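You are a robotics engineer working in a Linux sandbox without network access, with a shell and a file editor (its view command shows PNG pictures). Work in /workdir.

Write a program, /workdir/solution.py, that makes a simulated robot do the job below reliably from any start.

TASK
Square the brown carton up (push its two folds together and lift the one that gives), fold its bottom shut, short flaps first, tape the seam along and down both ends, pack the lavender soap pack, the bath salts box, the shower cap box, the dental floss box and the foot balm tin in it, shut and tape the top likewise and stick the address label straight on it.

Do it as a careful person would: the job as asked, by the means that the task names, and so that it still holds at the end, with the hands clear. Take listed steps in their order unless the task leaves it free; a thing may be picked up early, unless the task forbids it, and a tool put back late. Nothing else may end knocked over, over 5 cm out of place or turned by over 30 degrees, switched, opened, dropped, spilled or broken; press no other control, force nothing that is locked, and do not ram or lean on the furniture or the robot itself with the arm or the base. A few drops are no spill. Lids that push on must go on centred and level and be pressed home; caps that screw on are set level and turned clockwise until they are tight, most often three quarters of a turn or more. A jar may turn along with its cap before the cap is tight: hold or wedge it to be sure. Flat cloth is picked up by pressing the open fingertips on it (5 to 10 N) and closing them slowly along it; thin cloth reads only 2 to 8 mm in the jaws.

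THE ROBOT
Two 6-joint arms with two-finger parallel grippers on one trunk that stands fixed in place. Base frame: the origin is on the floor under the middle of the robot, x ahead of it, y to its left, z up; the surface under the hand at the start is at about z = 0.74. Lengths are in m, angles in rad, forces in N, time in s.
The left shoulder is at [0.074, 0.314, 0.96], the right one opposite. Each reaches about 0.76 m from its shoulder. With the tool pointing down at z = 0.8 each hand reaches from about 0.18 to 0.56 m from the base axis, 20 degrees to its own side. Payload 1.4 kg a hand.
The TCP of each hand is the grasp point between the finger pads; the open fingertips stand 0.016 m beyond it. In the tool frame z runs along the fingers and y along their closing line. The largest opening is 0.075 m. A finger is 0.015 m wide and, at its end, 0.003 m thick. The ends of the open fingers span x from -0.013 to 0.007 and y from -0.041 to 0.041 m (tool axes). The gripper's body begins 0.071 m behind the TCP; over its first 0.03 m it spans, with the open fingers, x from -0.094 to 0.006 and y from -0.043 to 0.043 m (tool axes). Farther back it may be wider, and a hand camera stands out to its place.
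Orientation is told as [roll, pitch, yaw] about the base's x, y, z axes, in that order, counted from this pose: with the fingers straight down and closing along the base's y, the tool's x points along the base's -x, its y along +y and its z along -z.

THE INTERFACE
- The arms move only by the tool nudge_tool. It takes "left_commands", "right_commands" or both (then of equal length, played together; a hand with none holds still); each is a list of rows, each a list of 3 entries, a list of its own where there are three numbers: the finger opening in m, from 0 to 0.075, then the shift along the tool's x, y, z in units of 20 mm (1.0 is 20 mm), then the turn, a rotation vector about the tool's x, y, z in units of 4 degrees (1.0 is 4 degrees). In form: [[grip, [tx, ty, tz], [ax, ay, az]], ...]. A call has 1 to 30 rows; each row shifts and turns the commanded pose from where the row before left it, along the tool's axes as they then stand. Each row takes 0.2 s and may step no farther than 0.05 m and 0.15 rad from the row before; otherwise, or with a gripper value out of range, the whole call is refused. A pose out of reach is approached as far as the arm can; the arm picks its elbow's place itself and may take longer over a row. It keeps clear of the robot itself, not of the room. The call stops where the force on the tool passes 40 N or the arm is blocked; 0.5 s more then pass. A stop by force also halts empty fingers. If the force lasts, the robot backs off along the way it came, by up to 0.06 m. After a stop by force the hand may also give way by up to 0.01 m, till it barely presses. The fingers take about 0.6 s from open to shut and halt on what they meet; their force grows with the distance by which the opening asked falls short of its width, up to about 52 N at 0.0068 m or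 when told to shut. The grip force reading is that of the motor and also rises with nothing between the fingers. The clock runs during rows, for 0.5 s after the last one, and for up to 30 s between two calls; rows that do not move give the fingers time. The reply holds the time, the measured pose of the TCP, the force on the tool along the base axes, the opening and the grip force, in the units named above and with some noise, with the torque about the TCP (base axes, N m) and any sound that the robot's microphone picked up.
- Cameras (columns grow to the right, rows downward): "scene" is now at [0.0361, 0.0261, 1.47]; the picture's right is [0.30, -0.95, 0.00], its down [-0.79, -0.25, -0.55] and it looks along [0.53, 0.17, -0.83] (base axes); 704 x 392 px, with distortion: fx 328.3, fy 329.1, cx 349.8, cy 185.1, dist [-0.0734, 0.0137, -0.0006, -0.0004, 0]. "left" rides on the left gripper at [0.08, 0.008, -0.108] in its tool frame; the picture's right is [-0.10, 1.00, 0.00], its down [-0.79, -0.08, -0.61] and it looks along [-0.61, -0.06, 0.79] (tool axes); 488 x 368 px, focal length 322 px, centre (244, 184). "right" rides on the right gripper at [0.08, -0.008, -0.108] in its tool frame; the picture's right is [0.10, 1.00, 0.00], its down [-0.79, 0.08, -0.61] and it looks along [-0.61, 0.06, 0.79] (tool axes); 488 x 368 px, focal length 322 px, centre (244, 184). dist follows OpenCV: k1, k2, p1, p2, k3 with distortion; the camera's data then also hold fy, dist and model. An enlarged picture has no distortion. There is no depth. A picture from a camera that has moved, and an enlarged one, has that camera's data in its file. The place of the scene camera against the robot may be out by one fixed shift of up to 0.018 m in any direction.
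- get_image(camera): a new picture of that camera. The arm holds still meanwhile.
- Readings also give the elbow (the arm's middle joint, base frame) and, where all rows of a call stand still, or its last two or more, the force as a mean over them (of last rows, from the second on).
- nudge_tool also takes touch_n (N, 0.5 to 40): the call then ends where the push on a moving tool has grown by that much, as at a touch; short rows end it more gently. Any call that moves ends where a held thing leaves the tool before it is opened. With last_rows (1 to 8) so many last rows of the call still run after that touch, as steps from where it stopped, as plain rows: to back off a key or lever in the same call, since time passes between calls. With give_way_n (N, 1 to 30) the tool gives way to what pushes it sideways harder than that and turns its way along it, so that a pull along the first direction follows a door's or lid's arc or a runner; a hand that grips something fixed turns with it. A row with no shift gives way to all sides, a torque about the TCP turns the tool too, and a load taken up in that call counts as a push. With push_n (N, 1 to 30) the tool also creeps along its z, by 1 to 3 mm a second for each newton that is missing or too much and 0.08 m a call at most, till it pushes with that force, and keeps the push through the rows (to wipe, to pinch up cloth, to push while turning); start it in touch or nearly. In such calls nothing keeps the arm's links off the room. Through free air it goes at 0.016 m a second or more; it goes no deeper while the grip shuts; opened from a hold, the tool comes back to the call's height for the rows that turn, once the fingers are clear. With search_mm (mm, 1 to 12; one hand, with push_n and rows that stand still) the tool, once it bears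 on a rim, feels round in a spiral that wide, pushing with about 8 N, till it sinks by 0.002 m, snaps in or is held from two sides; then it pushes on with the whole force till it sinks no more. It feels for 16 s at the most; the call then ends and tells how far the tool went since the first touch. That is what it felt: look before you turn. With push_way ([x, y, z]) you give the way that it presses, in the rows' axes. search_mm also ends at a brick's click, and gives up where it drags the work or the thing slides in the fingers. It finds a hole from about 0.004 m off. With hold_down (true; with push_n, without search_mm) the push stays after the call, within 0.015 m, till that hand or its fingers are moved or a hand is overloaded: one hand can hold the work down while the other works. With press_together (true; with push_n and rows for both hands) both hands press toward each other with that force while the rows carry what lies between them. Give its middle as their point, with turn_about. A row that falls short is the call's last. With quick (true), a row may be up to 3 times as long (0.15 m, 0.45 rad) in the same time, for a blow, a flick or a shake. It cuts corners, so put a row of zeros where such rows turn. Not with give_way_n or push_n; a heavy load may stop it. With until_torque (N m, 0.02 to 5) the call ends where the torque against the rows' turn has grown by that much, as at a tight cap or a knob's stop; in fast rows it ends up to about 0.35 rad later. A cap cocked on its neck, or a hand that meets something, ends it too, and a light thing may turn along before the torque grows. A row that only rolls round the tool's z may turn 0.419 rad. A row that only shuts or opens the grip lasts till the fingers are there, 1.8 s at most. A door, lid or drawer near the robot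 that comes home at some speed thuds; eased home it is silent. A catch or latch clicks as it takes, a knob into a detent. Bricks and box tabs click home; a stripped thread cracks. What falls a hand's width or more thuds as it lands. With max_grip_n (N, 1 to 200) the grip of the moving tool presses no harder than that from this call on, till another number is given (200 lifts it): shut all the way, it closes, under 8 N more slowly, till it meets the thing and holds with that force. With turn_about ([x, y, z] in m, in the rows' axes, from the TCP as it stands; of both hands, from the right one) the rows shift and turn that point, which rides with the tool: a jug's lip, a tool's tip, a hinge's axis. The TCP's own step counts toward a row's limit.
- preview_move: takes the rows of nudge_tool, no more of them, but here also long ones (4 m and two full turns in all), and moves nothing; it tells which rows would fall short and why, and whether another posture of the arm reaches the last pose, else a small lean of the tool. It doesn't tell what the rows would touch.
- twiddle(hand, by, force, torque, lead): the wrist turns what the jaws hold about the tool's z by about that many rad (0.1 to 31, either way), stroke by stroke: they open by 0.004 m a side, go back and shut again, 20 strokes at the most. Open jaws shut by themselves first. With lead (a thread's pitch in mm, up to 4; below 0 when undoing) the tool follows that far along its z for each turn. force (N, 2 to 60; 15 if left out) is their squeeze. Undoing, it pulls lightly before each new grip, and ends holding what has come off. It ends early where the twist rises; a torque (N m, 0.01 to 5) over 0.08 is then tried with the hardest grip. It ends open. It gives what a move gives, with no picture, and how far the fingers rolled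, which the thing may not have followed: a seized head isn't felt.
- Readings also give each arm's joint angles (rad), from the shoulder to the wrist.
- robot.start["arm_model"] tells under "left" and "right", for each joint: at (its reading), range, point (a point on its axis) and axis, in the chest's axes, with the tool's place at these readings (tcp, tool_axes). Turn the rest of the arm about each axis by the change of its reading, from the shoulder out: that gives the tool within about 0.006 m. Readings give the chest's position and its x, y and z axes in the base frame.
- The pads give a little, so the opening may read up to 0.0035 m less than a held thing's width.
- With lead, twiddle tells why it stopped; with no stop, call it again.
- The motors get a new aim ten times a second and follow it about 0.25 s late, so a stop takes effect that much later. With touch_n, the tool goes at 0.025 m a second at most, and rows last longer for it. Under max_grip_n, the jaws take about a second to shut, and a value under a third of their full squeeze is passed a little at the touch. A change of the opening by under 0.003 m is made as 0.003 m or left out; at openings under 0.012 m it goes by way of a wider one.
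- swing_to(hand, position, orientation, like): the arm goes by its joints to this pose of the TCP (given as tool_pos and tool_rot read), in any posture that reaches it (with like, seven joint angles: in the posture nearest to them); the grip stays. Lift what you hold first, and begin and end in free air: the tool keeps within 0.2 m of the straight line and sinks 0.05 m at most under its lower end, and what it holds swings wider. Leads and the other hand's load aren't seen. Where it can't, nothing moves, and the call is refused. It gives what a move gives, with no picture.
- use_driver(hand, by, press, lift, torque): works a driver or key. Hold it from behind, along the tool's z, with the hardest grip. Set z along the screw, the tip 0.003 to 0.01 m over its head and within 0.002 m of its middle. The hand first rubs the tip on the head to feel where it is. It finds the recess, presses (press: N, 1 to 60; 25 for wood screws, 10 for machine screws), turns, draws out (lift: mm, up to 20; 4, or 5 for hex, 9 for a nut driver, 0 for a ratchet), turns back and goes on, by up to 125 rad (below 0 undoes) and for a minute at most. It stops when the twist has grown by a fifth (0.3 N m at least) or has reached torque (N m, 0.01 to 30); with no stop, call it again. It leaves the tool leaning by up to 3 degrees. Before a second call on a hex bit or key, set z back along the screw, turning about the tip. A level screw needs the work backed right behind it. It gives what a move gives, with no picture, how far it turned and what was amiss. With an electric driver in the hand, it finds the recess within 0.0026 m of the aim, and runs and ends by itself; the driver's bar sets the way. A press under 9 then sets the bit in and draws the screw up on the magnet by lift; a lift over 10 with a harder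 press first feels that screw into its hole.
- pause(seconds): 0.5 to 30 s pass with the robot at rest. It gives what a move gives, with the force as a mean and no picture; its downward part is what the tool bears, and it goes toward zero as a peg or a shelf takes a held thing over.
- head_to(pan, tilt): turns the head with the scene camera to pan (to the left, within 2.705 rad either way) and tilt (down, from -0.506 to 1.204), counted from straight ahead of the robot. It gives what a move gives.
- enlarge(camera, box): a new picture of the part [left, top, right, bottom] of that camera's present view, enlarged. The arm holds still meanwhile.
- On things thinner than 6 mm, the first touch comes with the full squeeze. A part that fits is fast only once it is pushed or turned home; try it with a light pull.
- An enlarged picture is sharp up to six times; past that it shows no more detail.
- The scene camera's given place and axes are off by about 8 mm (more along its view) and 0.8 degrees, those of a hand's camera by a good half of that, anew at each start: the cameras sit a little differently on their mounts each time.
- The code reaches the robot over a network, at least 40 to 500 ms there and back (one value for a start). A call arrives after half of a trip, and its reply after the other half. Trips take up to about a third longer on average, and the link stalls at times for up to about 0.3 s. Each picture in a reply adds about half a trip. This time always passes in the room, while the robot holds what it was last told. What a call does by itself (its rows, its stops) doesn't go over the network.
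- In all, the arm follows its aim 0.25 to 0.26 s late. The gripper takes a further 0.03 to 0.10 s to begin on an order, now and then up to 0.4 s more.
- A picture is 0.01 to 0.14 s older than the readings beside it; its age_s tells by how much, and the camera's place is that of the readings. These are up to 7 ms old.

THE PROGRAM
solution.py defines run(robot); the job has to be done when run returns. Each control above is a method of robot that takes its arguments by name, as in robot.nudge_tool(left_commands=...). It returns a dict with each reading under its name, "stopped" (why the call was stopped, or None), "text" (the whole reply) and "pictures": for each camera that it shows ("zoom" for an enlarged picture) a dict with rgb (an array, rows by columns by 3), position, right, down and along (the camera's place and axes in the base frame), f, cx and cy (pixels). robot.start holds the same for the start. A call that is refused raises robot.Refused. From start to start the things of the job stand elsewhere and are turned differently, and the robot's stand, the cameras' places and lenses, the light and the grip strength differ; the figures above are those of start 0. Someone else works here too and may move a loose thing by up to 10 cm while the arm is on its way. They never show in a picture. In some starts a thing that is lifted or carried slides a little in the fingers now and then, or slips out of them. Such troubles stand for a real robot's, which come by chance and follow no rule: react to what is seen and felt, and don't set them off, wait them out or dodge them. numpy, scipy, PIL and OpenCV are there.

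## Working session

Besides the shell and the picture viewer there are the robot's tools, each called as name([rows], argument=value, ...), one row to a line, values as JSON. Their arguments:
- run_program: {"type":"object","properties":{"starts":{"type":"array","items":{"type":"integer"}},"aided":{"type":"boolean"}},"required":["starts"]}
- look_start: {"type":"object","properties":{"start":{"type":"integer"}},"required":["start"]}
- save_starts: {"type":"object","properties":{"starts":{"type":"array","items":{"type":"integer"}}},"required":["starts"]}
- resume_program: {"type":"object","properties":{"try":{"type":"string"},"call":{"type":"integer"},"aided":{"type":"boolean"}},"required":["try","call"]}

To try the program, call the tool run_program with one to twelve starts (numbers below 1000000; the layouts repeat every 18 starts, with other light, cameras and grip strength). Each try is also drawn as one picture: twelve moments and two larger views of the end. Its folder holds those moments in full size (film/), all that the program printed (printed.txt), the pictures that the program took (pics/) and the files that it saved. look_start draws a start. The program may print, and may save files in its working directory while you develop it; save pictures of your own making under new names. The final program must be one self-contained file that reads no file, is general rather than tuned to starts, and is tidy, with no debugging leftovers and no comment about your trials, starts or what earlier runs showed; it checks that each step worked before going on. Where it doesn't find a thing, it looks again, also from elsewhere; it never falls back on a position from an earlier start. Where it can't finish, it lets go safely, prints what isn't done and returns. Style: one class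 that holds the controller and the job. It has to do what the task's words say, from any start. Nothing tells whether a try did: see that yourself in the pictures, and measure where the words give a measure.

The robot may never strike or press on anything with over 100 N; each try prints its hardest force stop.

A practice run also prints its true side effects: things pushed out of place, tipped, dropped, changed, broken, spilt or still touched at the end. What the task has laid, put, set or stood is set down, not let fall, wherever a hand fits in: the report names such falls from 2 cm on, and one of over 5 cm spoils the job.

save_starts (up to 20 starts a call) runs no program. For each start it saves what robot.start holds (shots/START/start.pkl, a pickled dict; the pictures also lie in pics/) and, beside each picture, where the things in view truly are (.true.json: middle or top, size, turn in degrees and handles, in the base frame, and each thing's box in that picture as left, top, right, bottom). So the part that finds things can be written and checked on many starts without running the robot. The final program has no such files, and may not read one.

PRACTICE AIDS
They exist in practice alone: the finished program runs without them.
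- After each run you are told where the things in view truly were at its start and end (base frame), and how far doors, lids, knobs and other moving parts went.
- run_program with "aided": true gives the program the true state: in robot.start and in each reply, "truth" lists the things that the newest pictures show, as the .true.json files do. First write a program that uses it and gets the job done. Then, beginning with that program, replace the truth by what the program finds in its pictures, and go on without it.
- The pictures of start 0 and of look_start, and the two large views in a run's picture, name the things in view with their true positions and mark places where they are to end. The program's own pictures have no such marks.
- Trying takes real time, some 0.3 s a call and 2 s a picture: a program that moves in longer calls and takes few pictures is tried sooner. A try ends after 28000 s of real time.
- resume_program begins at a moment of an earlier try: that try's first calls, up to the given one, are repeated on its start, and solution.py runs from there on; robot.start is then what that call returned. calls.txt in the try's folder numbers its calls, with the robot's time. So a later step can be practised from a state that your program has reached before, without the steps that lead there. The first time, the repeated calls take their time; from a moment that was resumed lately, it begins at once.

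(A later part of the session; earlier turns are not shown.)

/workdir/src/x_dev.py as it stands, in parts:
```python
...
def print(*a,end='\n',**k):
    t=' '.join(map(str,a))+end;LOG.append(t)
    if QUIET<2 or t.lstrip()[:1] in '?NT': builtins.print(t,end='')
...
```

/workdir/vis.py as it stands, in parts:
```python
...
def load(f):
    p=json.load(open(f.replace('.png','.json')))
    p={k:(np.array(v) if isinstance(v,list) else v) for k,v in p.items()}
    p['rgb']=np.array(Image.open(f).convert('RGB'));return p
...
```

```bash
cd /workdir && python3 -c "
from PIL import Image
i=Image.open('shots/6/pics/000_scene.png');i.resize((1408,784),Image.LANCZOS).save('v/a.png')
import json
for c in ('scene','left','right'):
  for t in json.load(open(f'shots/6/pics/000_{c}.true.json')): 
    if 'flap' not in str(t.get('name')): print(c,{k:v for k,v in t.items() if k in('name','centre','yaw')})
"; cat runs/121_start6/printed.txt | head; cut -c1-200 runs/117_start6/log.txt | head -40; grep -n "PLATE\|MAST\|GUARDED\|FURNITURE\|TABLE_" src/a_head.py; sed -n '/^FURNITURE/,/^$/p;/^GUARDED/,/^$/p' src/a_head.py; ls lay
```

```text
# 0 finding the things t=0 cpu=0
!room [463, -244] [-45, 85]
found carton s [171, -296, -140]  20
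? step 0 the right hand has no view of the carton look_round:1144 calibrate:1340
!room [463, -244] [-45, 84]
found carton s [174, -296, -139] [-7, -1, 1] 19
? step 0 the right hand has no view of the carton look_round:1144 calibrate:1340
!room [463, -244] [-45, 83]
found carton s [174, -296, -139]  19
? step 0 the right hand has no view of the carton look_round:1144 calibrate:1340
!room [465, -244] [-45, 83]
found carton s [174, -296, -139]  19
? step 0 the right hand has no view of the carton look_round:1144 calibrate:1340
259:PLATE, MAST = block((-0.2, -0.41, 0.855), (0.15, 0.41, 0.895)), block((-0.1, -0.05, 0.89), (0.05, 0.05, 1.55))
262:GUARDED = ([(block((-0.2, -0.418, 0.792), (0.151, 0.418, 0.852)), HAND_GUARDS),
263:            (PLATE, np.array([(*-WRIST_TO_TCP, 0.045)]))]
533:TABLE_FRONT, TABLE_LEFT, TABLE_RIGHT, TABLE_BACK = -0.325, 0.41, -0.81, 0.22
534:FURNITURE = [block((0, 0, -0.1), (0.7, TABLE_LEFT, 1.5)), block((-0.012, -0.012, 0.3), (0.7, TABLE_LEFT, 1.5)),
536:             block((-1.5, -1.5, -1), (1, TABLE_RIGHT, 1.5)), block((TABLE_BACK, -1, 0), (0.7, 0, 0.35))]
538:TABLE_LINES = [(0.01j, 0.4j, 16, 0), (0.3, 0.01, 12, 0), (TABLE_LEFT * 1j - 0.01, TABLE_LEFT * 1j - 0.31, 8, 1),
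539:               (TABLE_FRONT + 0.4j, TABLE_FRONT - 0.8j, 16, 1), (TABLE_RIGHT * 1j - 0.3, TABLE_RIGHT * 1j + 0.4, 8, 1)]
GUARDED = ([(block((-0.2, -0.418, 0.792), (0.151, 0.418, 0.852)), HAND_GUARDS),
            (PLATE, np.array([(*-WRIST_TO_TCP, 0.045)]))]
           + [(block((0.015, y - 0.045, 0.85), (0.105, y + 0.045, 0.963)), HAND_GUARDS) for y in (-0.3, 0.3)])

FURNITURE = [block((0, 0, -0.1), (0.7, TABLE_LEFT, 1.5)), block((-0.012, -0.012, 0.3), (0.7, TABLE_LEFT, 1.5)),
             block((-0.06, 0.28, 0.3), (0, 0.46, 1.5)),
             block((-1.5, -1.5, -1), (1, TABLE_RIGHT, 1.5)), block((TABLE_BACK, -1, 0), (0.7, 0, 0.35))]
# Its lines at table height (x + iy), with the table to their left: beyond them it is brighter (0) or warmer (1).
TABLE_LINES = [(0.01j, 0.4j, 16, 0), (0.3, 0.01, 12, 0), (TABLE_LEFT * 1j - 0.01, TABLE_LEFT * 1j - 0.31, 8, 1),
               (TABLE_FRONT + 0.4j, TABLE_FRONT - 0.8j, 16, 1), (TABLE_RIGHT * 1j - 0.3, TABLE_RIGHT * 1j + 0.4, 8, 1)]

0.pkl
5.pklTraceback (most recent call last):
  File "<string>", line 7, in <module>
    if 'flap' not in str(t.get('name')): print(c,{k:v for k,v in t.items() if k in('name','centre','yaw')})
                         ^^^^^
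AttributeError: 'str' object has no attribute 'get'
cat: runs/121_start6/printed.txt: No such file or directory
```

View /workdir/v/a.png

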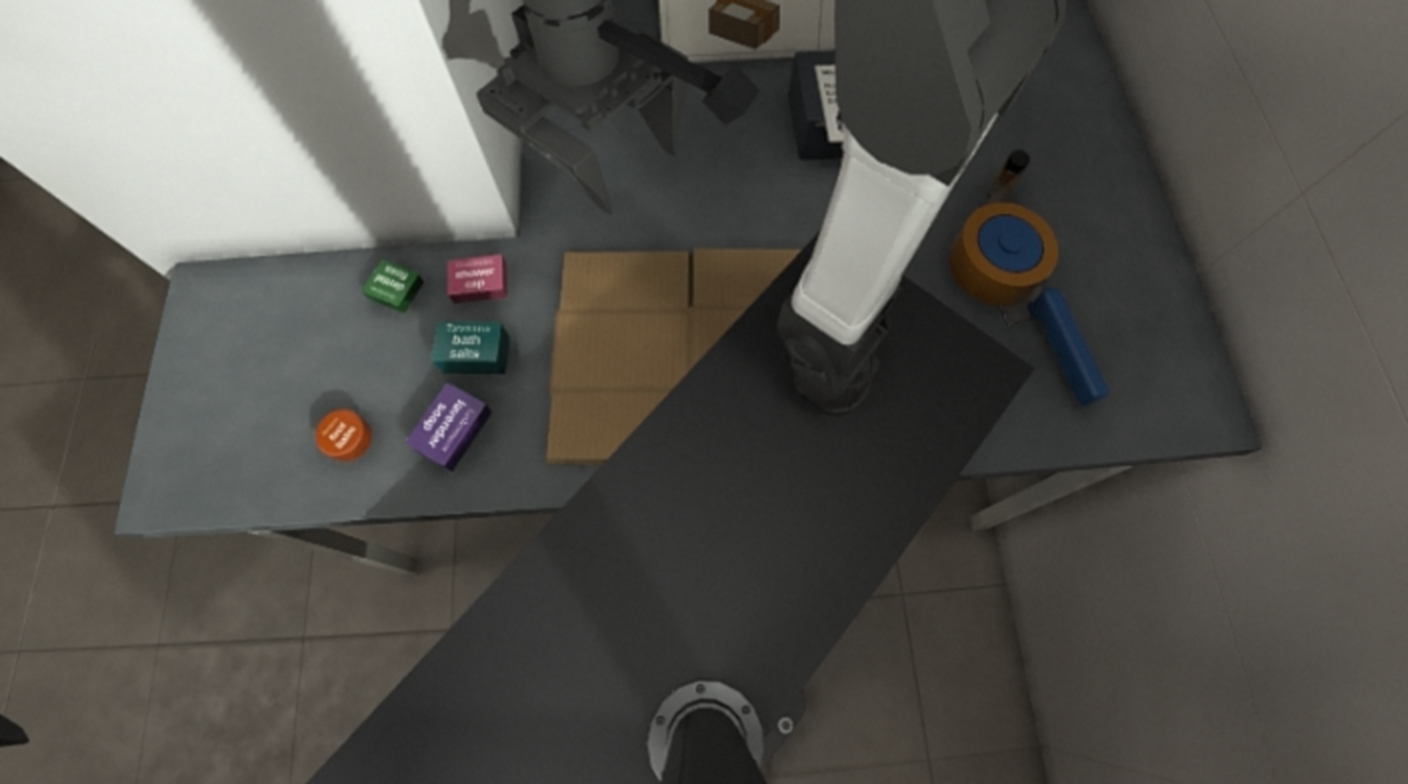

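```bash
cd /workdir && cat dry.py; cat dryall.sh; python3 -c "
import json
for c in ('scene','left','right'):
  j=json.load(open(f'shots/6/pics/000_{c}.true.json'))
  for t in (j['things'] if 'things' in j else list(j.values())[0]): 
    if 'flap' not in str(t.get('name')): print(c,{k:v for k,v in t.items() if k in('name','centre','yaw')})
"
```

```text
"dry run of solution.py on a perfect, contact-free robot: dry.py [-q] start..."
import glob,json,sys,pickle,numpy as np,runpy,os,io,contextlib,traceback
os.environ['OMP_NUM_THREADS']='1'
os.makedirs('/tmp/dry',exist_ok=True);os.chdir('/tmp/dry');g=runpy.run_path(os.environ.get('SOL','/workdir/solution.py'));globals().update({k:v for k,v in g.items() if not k.startswith('__')})
CORNER={0:(598,213),1:(560,60),2:(490,250),3:(608,225),4:(603,58),5:(552,113),6:(471,-239),7:(517,217),8:(602,103),9:(491,183),10:(551,44),11:(507,56),12:(559,145),13:(552,47),14:(542,47),15:(642,222),16:(543,74),17:(510,88)}
def truths(i):
    out={}
    for j in [i]+list(range(i%18,200,18)):
        for f in sorted(glob.glob(f'/workdir/shots/{j}/pics/*.true.json'),reverse=True):
            t=json.load(open(f));t=t if isinstance(t,list) else [v for v in t.values() if isinstance(v,list)][0]
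            for x in t:
                if 'centre' in x: out.setdefault(x['name'],x)
    return out
class Dry:
    class Refused(Exception): pass
    def __init__(s,i):
        s.i=i;s.start=pickle.load(open('/workdir/shots/%s/start.pkl'%(i if i<36 else i%18),'rb'));s.pics=s.start['pictures']
        s.T={h:pose(s.start[h+'_tool_pos'],Rotation.from_euler('xyz',s.start[h+'_tool_rot']).as_matrix()@DOWN) for h in HANDS}
        if 'STATE' in g:
            import base64;d=pickle.loads(base64.b64decode(STATE));s.T=dict(d['command'])
            for h in HANDS:s.start[h+'_grip_width']=d['opening'][h]
        s.n=0;s.start.update(s.rep())
    def rep(s):
        r={"stopped":None,"text":"(rip"}
        for h in HANDS: r[h+'_tool_pos']=list(s.T[h][:3,3]);r[h+'_tool_rot']=list(Rotation.from_matrix(s.T[h][:3,:3]@DOWN).as_euler('xyz'))
        return r
    def nudge_tool(s,**k):
        s.n+=1;r={}
        for h in HANDS:
            for gq,t,a in k.get(h+'_commands',[]): s.T[h]=s.T[h]@pose(np.array(t)*.02,from_rotvec(np.array(a)*4*DEG));r[h+'_grip_width']=max(gq,.069*(gq==.056),0 if any(f.name=='stick_label' for f in traceback.extract_stack()) else .003)
        return {**s.rep(),**r}
    def pause(s,**k): return s.rep()
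    head_to=preview_move=swing_to=pause
def look_round(s):
    i=s.robot.i;s.park(*HANDS);f=f'/workdir/lay/{i%18}.pkl'
    if os.path.exists(f):
        d=pickle.load(open(f,'rb'));s.table=d['table']
        for n,T in d['things'].items(): s.put(n,T)
    else:
        s.table=flat_pose(*vec(*CORNER[i%18])/1e3,-45*(i%18==6));T=truths(i)
        for n in [*THINGS,'carton']:
            t=T.get({'carton':'brown carton','gun':'blue tape gun','label':'address label'}.get(n,n))
            if t is None: F=s.table@{'label':moved(.12,-.37,0),'gun':moved(-.08,-.6,0),'carton':moved(-.1,-.25,0)@spun(Z,-90)}.get(n,moved(-.1,.3,0))
            else: F=flat_pose(*t['centre'][:2],t['yaw']);F=F@moved(.075,0,0) if n=='carton' else F@spun(Z,90) if n=='label' else F
            s.put(n,F)
    s.room['furniture']=placed(s.table,FURNITURE)
P=Packer;P.look_round=look_round;P.survey=lambda s,p,*a,**k:[1.0]*len(p);P.roll_up=lambda s,seam,p:s.steer_from(vec(.106,0,.012));P.roll_down=lambda s,seam,p:s.steer_from(vec(-ROLLED,0,-.006))
P.rollrep=P.rep=P.dsave=P.hand_picture=P.scene_picture=P.dfound=P.dlog=lambda *a,**k:0
P.find=lambda s,n:s.things[n];P.still_there=P.holding=P.taped=P.labelled=P.lies_in_carton=P.carton_stays=lambda *a,**k:True
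def lic(s,n):
    sp=next(r[n] for r in ROWS if n in r);s.packed[n],=placed(inv(s.carton)@floor_of(s.carton)@moved(sp,ROW,0),[box_of(GOODS[n])]);s.park(*HANDS);return True
P.lies_in_carton=lic
def lo(s,*a,**k):
    s.park(*HANDS)
    if a==(5,) and not s.flaps[0].any(): s.flaps[0]=(0,4,0,9)
P.look_over=lo
P.where_held=lambda s,name,grasp:grasp
P.labelled=lambda s:label_place(s.carton,1,1)
P.find=lambda s,n:s.things[n]
P.glance=lambda s,h:0;P.read_flaps=lambda s,*a:[True]*4;P.flap_left_open=lambda s:False;P.dheld=lambda *a:0
P.roller_offset=lambda s,seam:s.roller(seam)[1]
P.find_flat=lambda s:s.park(*HANDS)
g["print"].__globals__["QUIET"]=0;g["print"].__globals__["open"]=lambda *a:io.StringIO()
args=[a for a in sys.argv[1:] if a[0]!='-'];quiet='-q' in sys.argv
for i in map(int,args):
    d=Dry(i);out=io.StringIO();t0=time.process_time();err=''
    try:
        with contextlib.redirect_stdout(out): g['run'](d)
    except Exception: err='\n'.join([f'{f.name}:{f.lineno} {f.line[:110]}' for f in traceback.extract_tb(sys.exc_info()[2])[-3:]]+[repr(sys.exc_info()[1])[:200]])
    L=out.getvalue().split('\n');open(f'/tmp/dry/{i}.txt','w').write('\n'.join(L)+err)
    print(i,'calls',d.n,'cpu',round(time.process_time()-t0),'drags',sum('!drag' in l for l in L),'gaps',sum('cmdgap' in l for l in L),*[l[:150] for l in L if l.startswith(('Not','?'))],err,flush=True)
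    if not quiet: print(*[l[l.index('!'):][:150] for l in L if '!' in l and 'cmdgap' not in l][-24:],*[l[l.index('!'):] for l in L if 'cmdgap' in l][:4],sep='\n')
#!/bin/bash
cd /workdir; cp solution.py /tmp/sol.py; echo ${@:-0 1 2 3 4 5 7 8 9 10 11 12 13 14 15 16 17} | tr ' ' '\n' | SOL=/tmp/sol.py xargs -P2 -n1 python3 dry.py -q > /tmp/dryall.txt 2>&1; sort -n -s /tmp/dryall.txt | cut -c1-330
scene {'name': 'lavender soap pack', 'centre': [0.339, -0.041, 0.754], 'yaw': 102.0}
scene {'name': 'brown carton inside', 'yaw': -140.0}
scene {'name': 'bath salts box', 'centre': [0.385, -0.117, 0.759], 'yaw': -140.0}
scene {'name': 'shower cap box', 'centre': [0.449, -0.18, 0.751], 'yaw': -132.0}
scene {'name': 'dental floss box', 'centre': [0.518, -0.11, 0.75], 'yaw': 18.0}
scene {'name': 'foot balm tin', 'centre': [0.419, 0.04, 0.752], 'yaw': -81.0}
scene {'name': 'address label', 'centre': [0.251, -0.619, 0.815], 'yaw': -135.0}
scene {'name': 'brown carton left wall', 'centre': [0.265, -0.224, 0.748]}
scene {'name': 'brown carton back wall', 'centre': [0.124, -0.344, 0.751]}
scene {'name': 'label feeder', 'centre': [0.269, -0.637, 0.777], 'yaw': -135.0}
left {'name': 'lavender soap pack', 'centre': [0.339, -0.041, 0.754], 'yaw': 102.0}
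left {'name': 'brown carton inside', 'yaw': -140.0}
left {'name': 'bath salts box', 'centre': [0.385, -0.117, 0.759], 'yaw': -140.0}
left {'name': 'shower cap box', 'centre': [0.449, -0.18, 0.751], 'yaw': -132.0}
left {'name': 'dental floss box', 'centre': [0.518, -0.11, 0.75], 'yaw': 18.0}
left {'name': 'foot balm tin', 'centre': [0.419, 0.04, 0.752], 'yaw': -81.0}
left {'name': 'address label', 'centre': [0.251, -0.619, 0.815], 'yaw': -135.0}
left {'name': 'brown carton left wall', 'centre': [0.265, -0.224, 0.748]}
left {'name': 'brown carton back wall', 'centre': [0.124, -0.344, 0.751]}
left {'name': 'label feeder', 'centre': [0.269, -0.637, 0.777], 'yaw': -135.0}
right {'name': 'lavender soap pack', 'centre': [0.339, -0.041, 0.754], 'yaw': 102.0}
right {'name': 'brown carton inside', 'yaw': -140.0}
right {'name': 'bath salts box', 'centre': [0.385, -0.117, 0.759], 'yaw': -140.0}
right {'name': 'shower cap box', 'centre': [0.449, -0.18, 0.751], 'yaw': -132.0}
right {'name': 'dental floss box', 'centre': [0.518, -0.11, 0.75], 'yaw': 18.0}
right {'name': 'foot balm tin', 'centre': [0.419, 0.04, 0.752], 'yaw': -81.0}
right {'name': 'address label', 'centre': [0.251, -0.619, 0.815], 'yaw': -135.0}
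right {'name': 'brown carton left wall', 'centre': [0.265, -0.224, 0.748]}
right {'name': 'brown carton back wall', 'centre': [0.124, -0.344, 0.751]}
right {'name': 'label feeder', 'centre': [0.269, -0.637, 0.777], 'yaw': -135.0}
```

```bash
cd /workdir && cat src/d_square.py; sed -n '/def viewpoints/,/def park/p' src/c_vision.py
```

```text
    # ---------------------------------------------------------------- squaring the carton up

    def panels(self):
        return [] if self.carton is None else placed(self.carton, carton_panels(self.shear, self.flaps))

    def under_hinge(self):
        """The table under the middle of the flat carton's back flap's hinge: y away from its edge, z up."""
        middle = place(self.carton @ flap_frame(FLAT, BACK, 0))
        return flat_pose(*middle[:2], yaw_of(self.carton))

    def slide(self, goal, period, top, reach):
        """Both hands press on the carton's top, within a reach of its middle, and slide it toward a goal."""
        start, (middle, half) = (*self.carton[:2, 3], yaw_of(self.carton)), self.hull()
        foot = inv(flat_pose(*start))
        walls = placed(foot, self.panels()[:4])

        def ways(counts, x, y, turn, bow_x, bow_y, *presses):
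            keys = [start, start, ((start[0] + x) / 2 + bow_x, (start[1] + y) / 2 + bow_y, start[2] + turn / 2),
                    (x, y, start[2] + turn)]
            feet = flat_pose(*glide(keys, counts))
            return feet, {hand: feet @ moved(along, across, top) @ leaning(*lean)
                          for hand, (along, across, *lean) in zip(HANDS, (presses[:5], presses[5:]))}

        def rating(x, y, turn, *choice):
            feet, poses = ways((2, 2, 2), x, y, turn, *choice)
            feet = joined(feet, feet[:, -1:])
            poses = {hand: raised(joined(way, way[:, -1:]), vec(0.04, 0, 0, 0, 0, 0, 0.04))
                     for hand, way in poses.items()}
            options = dict(push=-SLIDING * Z, opening=0, more=placed(feet, walls[:4 * (top > 0.05)]))
            room = np.min([self.rate('left', poses['left'], other=inverse('right', poses['right'])[0], **options),
                           self.rate('right', poses['right'], other=False, **options),
                           self.berth(feet[:, 2:-1] @ foot @ self.carton @ middle, half) + 0.018], 0)
            miss = (np.hypot(x - goal[0], y - goal[1]) + 0.002 * np.abs(wrap(start[2] + turn - goal[2], period))
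                    + 0.2 * np.hypot(*choice[:2]))
            narrow = np.maximum(1.4 * reach[0] - np.abs(choice[2] - choice[7]), 0)
            return np.minimum(room, 0.012) - (0.05 * miss + 0.05 * narrow + 2e-5 * (choice[5] + choice[10]))[:, 0]

        press = [(-reach[0], reach[0]), (-reach[1], reach[1]), (-180, 180), (0, 35), (-180, 180)]
        leeway = np.outer((0.08, 0.1, 25, 0.08, 0.08), (-1, 1))
        near = vec(*goal[:2], wrap(goal[2] - start[2], period), 0, 0)[:, None] + leeway
        choice, rate = self.search(rating, list(near) + press * 2, 0.005)
        print('!slide', np.round(choice, 2), r1([rate]))
        self.demand(rate + 0.01, 'slide the carton')
        if np.hypot(*(choice[:2] - start[:2])) + 0.002 * abs(choice[2]) < 0.012:
            return
        feet, poses = ways((1, 9, 9), *choice)
        for hand in HANDS:
            self.travel(hand, raised(poses[hand][0], 0.04), 0)
        self.play({hand: self.steps(hand, raised(poses[hand][0], vec(0.025, 0.012, 0.004, 0))) for hand in HANDS})
        pushes = {hand: SLIDING * (0.3 * unit(np.diff(place(way), axis=0, prepend=place(way[:1]) + Z)) - Z)
                  for hand, way in poses.items()}
        self.play({hand: self.steps(hand, joined(way, way[-1], way[-1]), push=np.r_[pushes[hand], [-SLIDING * Z] * 2])
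                   for hand, way in poses.items()})
        self.play({hand: self.steps(hand, raised(poses[hand][-1], vec(0, 0.015, 0.04))) for hand in HANDS})
        self.carton = feet[-1] @ foot @ self.carton

    def find_flat(self):
        self.park(*HANDS)
        self.things['carton'] = self.carton
        self.find('carton')
        self.survey([self.scene_picture(place(self.carton), 0.24)])

    def pinch(self, along, side, skew, roll, opening=0.071):
        """The tool with one fingertip at the back flap's hinge, rolled about that hinge."""
        rolled = self.under_hinge() @ moved(0, 0, 0.008) @ spun(-X, roll) @ moved(along, -0.0052, 0.0036 - 0.04 * along)
        return rolled @ spun(X, 7) @ leaning(90 + 90 * np.sign(side), skew) @ pose(Z * TIP - contact(side, opening))

    def plan_pinch(self):
        """The numbers of the pinch that rolls the farthest, and whether it has room and rolls far enough."""
        def rating(along, side, skew, roll):
            room = self.rate('right', self.pinch(along, side, skew, roll * vec(0, 0.5, 1)), push=-PINCH_PRESS * Z,
                             opening=OPEN)
            return np.minimum(room - 0.008, 0) * 1e4 + (roll + 8 * np.sign(side) - 0.3 * np.abs(skew - wish))[:, 0]

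        wish = self.random.uniform(10, 30) if self.failures else 25
        choice, rate = self.search(rating, [(-0.01, 0.055), (-1, 1), (0, 30), (25, 60)])
        print('!pinch', r1(choice[0]), r1([*choice[1:], rate], 1))
        return choice, rate > 47

    def raise_flap(self):
        """Pinches the back flap between a fingertip at its hinge and one at its edge, and bends it up."""
        along, side, skew, roll = self.plan_pinch()[0]
        pinch = partial(self.pinch, along, side, skew)
        press = np.r_[-PINCH_PRESS * Z, contact(side, 0.071)]
        self.travel('right', raised(pinch(0, OPEN), 0.025), OPEN)
        self.glance('right')
        for _ in range(5):
            start = pinch(0, OPEN)
            self.follow('right', raised(start, vec(0.018, 0.011, 0.006, 0.003, 0.001, 0)), OPEN)
            self.move('right', start, push=np.r_[-PINCH_PRESS * Z, contact(side, OPEN)])
            self.follow('right', [pinch(0)] * 3, 0.056, press, max_grip_n=PINCH_GRIP)
            width = self.state['right_grip_width']
            self.rep('pinch',0)
            if 0.0645 < width < 0.0735:
                break
            self.follow('right', raised(start, vec(0, 0, 0.01, 0.02)), OPEN)
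            self.carton = pose((0.069 - width if width > 0.059 else -0.009) * self.under_hinge()[:3, 1]) @ self.carton
        else:
            raise Trouble('the fingers do not find the edge of the flap')
        self.play({'right': [step for angle in np.r_[np.linspace(3, roll, int(roll / 3)), [roll] * 10] for step in
                             self.steps('right', [pinch(angle)],
                                        push=np.r_[press, -self.under_hinge()[:3, 0] * angle / 150])]})
        self.rep('roll',0)
        self.move('right', self.aimed('right'), opening=OPEN, max_grip_n=200)
        self.move('right', raised(pinch(0.6 * roll, OPEN), 0.035))
        self.park('right')
        if not self.flap_is_up(rest_after(roll - 3), 13):
            raise Trouble('the back flap has not come up')

    def flap_is_up(self, angle, leeway):
        """Tells whether the flat carton's back flap stands up by about an angle, and notes how far."""
        picture = self.confirm()
        self.flaps[UPPER, BACK] = -angle
        shown = self.read_flaps(picture, leeway)[BACK]
        self.flaps *= shown & (np.arange(4) == BACK)
        return shown

    def scoop(self, along, side, skew, lean):
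        """The tool at the raised back flap for a given opening, and the depth to which it takes the flap."""
        rest = -self.flaps[UPPER, BACK] * DEG
        edge = vec(-FLAP * np.cos(rest) - 0.002, 0.0087 + FLAP * np.sin(rest))
        lowest = 0.0105 + 0.008 * np.abs(np.sin(skew * DEG))
        depth = np.minimum((edge[1] - lowest) / np.cos(lean * DEG), 0.03)
        frame = self.under_hinge() @ moved(-along, *edge) @ spun(X, lean)

        def tool(opening, short=0.0, above=0.0):
            return frame @ moved(0, opening / 2 - short, above - depth) @ leaning(90 + 90 * np.sign(side), skew)

        return tool, depth

    def holds(self, values, grips):
        """The carton's frame and the hands' poses for values of (x, y, yaw, tilt, lift, shear, front, back flap)."""
        carton, shear = standing(*values[:5]), values[5]
        return carton, {hand: carton @ flap_frame(shear, wall, values[6 + wall // 2]) @ grips[hand]
                        for hand, wall in (('left', FRONT), ('right', BACK))}

    def plan_squaring(self):
        """Chooses the two grips and the way of the carton from lying flat to standing, bent well past square."""
        lying_at = [*place(self.carton)[:2], yaw_of(self.carton), 0, 0, FLAT, 0]

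        def layout(along, side, skew, lean, left_along, left_side, left_skew, x, y, yaw, tilt, peak, turn, more, splay,
                   end_x, end_y, back):
            tool, depth = self.scoop(along, side, skew, lean)
            grips = {'right': flap_grip(along, depth, -side, skew),
                     'left': flap_grip(left_along, 0.026, left_side, left_skew)}
            keys = [lying_at + [lean - 90], lying_at + [-peak], lying_at + [-rest_after(peak)],
                    [x, y, yaw, tilt, 0, FLAT, 0, -rest_after(peak)],
                    [(2 * x + end_x) / 3, (2 * y + end_y) / 3, yaw + turn, 90, 0.015, 50, -splay, -splay],
                    [end_x, end_y, yaw + turn + more, 90, 0.015, OVERBEND, -splay, -splay],
                    [end_x, end_y, yaw + turn + more + back, 90, 0.01, 90, -splay, -splay]]
            return tool, grips, keys

        def rating(*choice):
            tool, grips, keys = layout(*choice)
            values = glide(keys, (1, 1, 3, 2, 2, 1))
            carton, poses = self.holds(values, grips)
            flaps = placed(carton, carton_panels(values[5], [[values[6], 0, values[7], 0], [0] * 4])[4:8])
            left, right, away = poses['left'][:, 4:], inverse('right', poses['right'][:, 4:])[0], moved(0, 0, -0.05)
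            rooms = np.minimum(0.014, [
                self.rate('right', tool(0.05, 0.009, vec(0, 0.045)), opening=0.05, other=False) + 0.004,
                self.rate('right', poses['right'], (), opening=0, other=False, more=flaps[:2] + flaps[3:]) + 0.004,
                self.rate('left', left, (), opening=0, other=right, more=[(T[:, 4:], half) for T, half in flaps[1:]]),
                self.rate('left', left[:, :1] @ away, (), opening=0.045, other=right[:, :1],
                          more=[(T[:, 4:5], half) for T, half in flaps[1:]]),
                *(inverse(hand, poses[hand][:, -1] @ away)[1] / 10 for hand in HANDS),
                self.free_space(carton_points(carton[:, 2:], values[5][:, 2:])) - 0.01,
                self.on_table(carton_points(carton[:, -1:], 90.0)).min((-1, -2)) - 0.005])
            return 0.7 * rooms.min(0) + 0.3 * rooms.mean(0)

        self.opening['right'] = 0
        y, least_lean = self.carton[1, 3], max(20, 57 + self.flaps[UPPER, BACK])
        choice, rate = self.search(rating, [(-0.085, -0.02), (-1, 1), (-30, 30), (least_lean, 60),
                                            (0.045, 0.09), (-1, 1), (-25, 25), (0.3, 0.5), (y - 0.12, y + 0.12),
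                                            (-160, -40), (40, 70), (70, 90), (-70, 20), (-110, 0), (0, 20),
                                            (0.32, 0.52), (-0.2, 0.1), (-30, 60)], 0.0139)
        self.opening['right'] = OPEN
        print('!plan', r1(choice[[0, 4, 7, 8, 15, 16]]), r1(choice[[1, 5]] > 0, 1), r1(choice[[2, 3, 6, 9, 10, 11, 12, 13, 14, 17]], 1), r1([rate]))
        self.demand(rate - 0.003, 'square the carton up')
        return layout(*choice)

    def shear_now(self, grips):
        """The shear that follows from where the two hands hold the front and the back flap."""
        front, back = (self.tool(hand) @ inv(grips[hand]) for hand in HANDS)
        across, along = place(back) - place(front), unit(front[:3, 0] - back[:3, 0])
        return np.arctan2(np.linalg.norm(np.cross(across, along)), across @ along) / DEG

    def carry(self, values, grips, effort=0.0):
        """Both hands carry the carton through values (see holds) and shear it with an effort in N."""
        carton, poses = self.holds(values, grips)
        way = (carton @ spun(Z, values[5]))[:, :3, 1] * np.reshape(effort, (-1, 1))
        steps = {hand: [self.steps(hand, [T], push=np.r_[-SIDE[hand] * force + 0.5 * Z, 0, 0, FLAP - 0.01])[0]
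                        for T, force in zip(poses[hand], way)] for hand in HANDS}
        self.carton = carton[-1]
        self.play(steps)

    def grip_seen(self, hand, wall):
        """How a hand holds an upper flap, by the carton's surveyed pose."""
        T = inv(self.carton @ flap_frame(self.shear, wall, self.flaps[UPPER, wall])) @ self.tool(hand)
        side, (along, _, height) = np.sign(T[0, 0]), apply(T, Z * TIP)
        skew = np.arctan2(-side * T[0, 2], -T[2, 2]) / DEG
        print('!grip', hand, r1([along, _, FLAP - height]), r1([side, skew], 1))
        return flap_grip(along, FLAP - height, side, skew)

    def join_in(self, grips):
        """The left hand takes the front flap of the carton that the right one holds up."""
        def goal():
            return self.carton @ flap_frame(FLAT, FRONT, 0) @ grips['left']

        self.travel('left', goal() @ moved(0, 0, -0.065), 0.045)
        for _ in range(3):
            pictures = [self.scene_picture(place(self.carton), 0.24), self.hand_picture('left')]
            shares = self.survey(pictures, (0.01,) * 3, (4, 4, 3), 0, [[0, 0, 5, 0], [0] * 4], (30, 20, 12, 6, 3, 3))
            self.rep('tilt',0)
            if min(shares) > 0.4:
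                grips['right'] = self.grip_seen('right', BACK)
                self.follow('left', goal() @ moved(0, 0, np.linspace(-0.045, 0, 7)))
                self.grip('left', 0)
                if self.has_flap('left'):
                    return
                self.grip('left', 0.045)
                self.move('left', goal() @ moved(0, 0, -0.065), 0.012)
        raise Trouble('the left hand does not get the front flap')

    def square_up(self):
        """Raises the back flap, lifts the carton by it, and opens it with both hands till it stays square."""
        self.shear, self.flaps = FLAT, np.zeros((2, 4))
        self.find_flat()
        for attempt in range(2):
            x, y, _ = place(self.under_hinge())
            handy = 0.35 < x < 0.49 and -0.3 < y < -0.05 and -118 < yaw_of(self.carton) < -68
            if handy and self.plan_pinch()[1] and (attempt or self.failures % 3 < 2):
                break
            self.slide((0.45, -0.1, -90 + 10 * attempt), 360, 0.007, (0.16, 0.04))
            self.find_flat()
        if not (self.failures and self.flap_is_up(38, 20)):
            self.raise_flap()
        self.rep('up',0)
        tool, grips, keys = self.plan_squaring()
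        self.travel('right', tool(0.05, 0.009, 0.045), 0.05)
        self.follow('right', tool(0.05, *glide([(0.009, 0.045), (0.009, 0), (0, 0)], (6, 3))))
        self.play({'right': [self.steps('right', [tool(opening)], opening)[0] for opening in (0.042, 0.034, 0.026)]})
        self.move('right', tool(0.018), opening=0)
        self.move('right', self.holds(glide([keys[0]] * 2, [1]), grips)[1]['right'][0], 0.008)
        self.check_flap('right')
        _, poses = self.holds(glide(keys[:3], (6, 6)), grips)
        hinge = place(inv(grips['right']) @ moved(grips['right'][0, 3], 0, 0))
        shares = vec(5, 7, 9, 10, 10, 10, 8, 6, 4, 2, 1, 0)
        pushes = np.array([np.r_[-0.8 * share * Z, hinge, -0.04 * share * self.carton[:3, 0]] for share in shares])
        self.follow('right', poses['right'][:6], push=pushes[:6])
        self.robot.pause(seconds=4)
        self.rep('bent',0.24)
        self.follow('right', poses['right'][6:], push=pushes[6:])
        carton, poses = self.holds(glide(keys[2:4], [16]), grips)
        self.follow('right', poses['right'], push=np.r_[0.5 * Z, 0, 0, 0.06])
        self.carton, self.flaps[UPPER, BACK] = carton[-1], keys[3][7]
        try:
            self.join_in(grips)
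        except Trouble:
            self.park('left')
            self.follow('right', poses['right'][::-1], push=np.r_[0.5 * Z, 0, 0, 0.06])
            self.carton = lying(*keys[0][:3])
            raise
        self.carry(glide(keys[3:5], [12]), grips, np.linspace(1, 2.5, 12))
        self.carry(glide(keys[4:6], [16]), grips, np.linspace(2.5, 4.5, 16))
        self.robot.pause(seconds=20)
        self.rep(round(self.shear_now(grips)))
        down = keys[6][:4] + [-0.004] + keys[6][5:]
        self.carry(glide(keys[5:] + [down], (14, 3)), grips, np.r_[np.linspace(4, 0, 8), [0] * 9])
        self.rep(round(self.shear_now(grips)),0)
        self.play({hand: self.steps(hand, joined(*[self.aimed(hand)] * 3), 0.04) for hand in HANDS})
        self.play({hand: self.steps(hand, self.aimed(hand) @ moved(0, 0, np.linspace(-0.01, -0.05, 5)))
                   for hand in HANDS})
        self.carton, self.shear = standing(*down[:3]), 90.0
        self.flaps[UPPER] = (-5, 0, -28, 0)
        self.look_over((3, 2, 8, 2), 8)
    def viewpoints(self, hand, point, count, tilt=50):
        """Well spread joint angles from which the hand's camera sees a point above the fingers."""
        draw = self.random.uniform((-130, 0, 0, 0.34), (130, tilt, 360, 0.44), (600, 4)).T
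        q, margin = inverse(hand, self.looking(hand, point, *draw))
        q = q[margin > 0.15]
        q = q[self.clearance(hand, q, more=self.panels()) > 0.05]
        chosen = [self.aim[hand]]
        while len(chosen) <= min(count, len(q)):
            chosen.append(q[np.linalg.norm((q[:, None] - chosen) * vec(2, 2, 2, 1, 1, 0.6), axis=2).min(1).argmax()])
        return sorted(chosen[1:], key=lambda one: one[5])

    def rough_errors(self, pictures, spread):
        """The further joint errors with which the carton's outline best bounds the card in a hand's pictures."""
        hand, panels, views = pictures[0]['hand'], self.panels(), []
        for picture in pictures:
            numbers, points, normals, _ = outline(picture, panels, 0.008)
            points = np.reshape([apply(panels[number][0], point) for number, point in zip(numbers, points)], (-1, 3))
            views.append((picture, np.where(picture['clear'] > 0, picture['card'], np.nan), points, normals))

        def rating(*errors):
            errors, total = np.hstack(errors), 0
            for picture, card, points, normals in views:
                camera = self.camera_of(picture, {hand: self.errors[hand] + np.pad(errors, ((0, 0), (0, 6)))})
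                pixels = project({**picture, 'pose': camera}, points)
                steps = [sample(card, pixels - gap * normals, np.nan) - sample(card, pixels + gap * normals, np.nan)
                         for gap in (3, 8, 20)]
                total += np.nansum(steps, (0, 2)) / (np.isfinite(steps).sum((0, 2)) + 30)
            return total - 0.015 * ((errors / spread) ** 2).sum(1)

        return self.search(rating, np.outer(spread, (-3, 3)))[0]

    def calibrate(self):
        """Finds the errors of joints and cameras from pictures of the flat carton. Tells whether these agree."""
        middle, panels = place(self.carton), carton_panels(FLAT)
        pictures = [self.scene_picture(middle, 0.24)]
        for hand in HANDS:
            views = self.viewpoints(hand, middle, 6)
            if len(views) < 3:
                raise Trouble(f'the {hand} hand has no view of the carton')
            for q in views:
                self.travel(hand, forward(hand, q))
                pictures.append(self.hand_picture(hand))
            self.park(hand)
        pictures.append(self.scene_picture(middle, 0.24))

        def errors(x):
            return {'scene': x[3:9], 'left': x[9:21], 'right': x[21:33]}

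        def model(x):
            return placed(lying(*x[:3]), panels)

        guess = np.r_[middle[:2], yaw_of(self.carton), np.zeros(30)]
        first = np.concatenate([guess[:3], self.errors['scene']] + [
            self.errors[hand] + np.r_[self.rough_errors([p for p in pictures if p['hand'] == hand], ARM_ERRORS[:6]),
                                      np.zeros(6)]
            for hand in HANDS])
        x, shares = self.fit_outline(pictures, model, guess, np.r_[0.03, 0.03, 3, [0.008] * 6, ARM_ERRORS, ARM_ERRORS],
                                     (24, 16, 10, 6, 4, 3), lambda p, x: self.camera_of(p, errors(x)), first)
        print('!cal', r1(shares, 100), r1(x[:2]), round(x[2], 1), r1(x[3:]))
        for hand in HANDS:
            self.aim[hand] = self.aim[hand] + errors(x)[hand][:6] - self.errors[hand][:6]
        self.carton, self.errors = lying(*x[:3]), errors(x)
        self.overview['pose'] = self.camera_of(self.overview)
        agreeing = [picture['hand'] for picture, share in zip(pictures, shares) if share > 0.6]
        return agreeing.count(None) == 2 and min(map(agreeing.count, HANDS)) >= 3

    def park(self, *hands):
```

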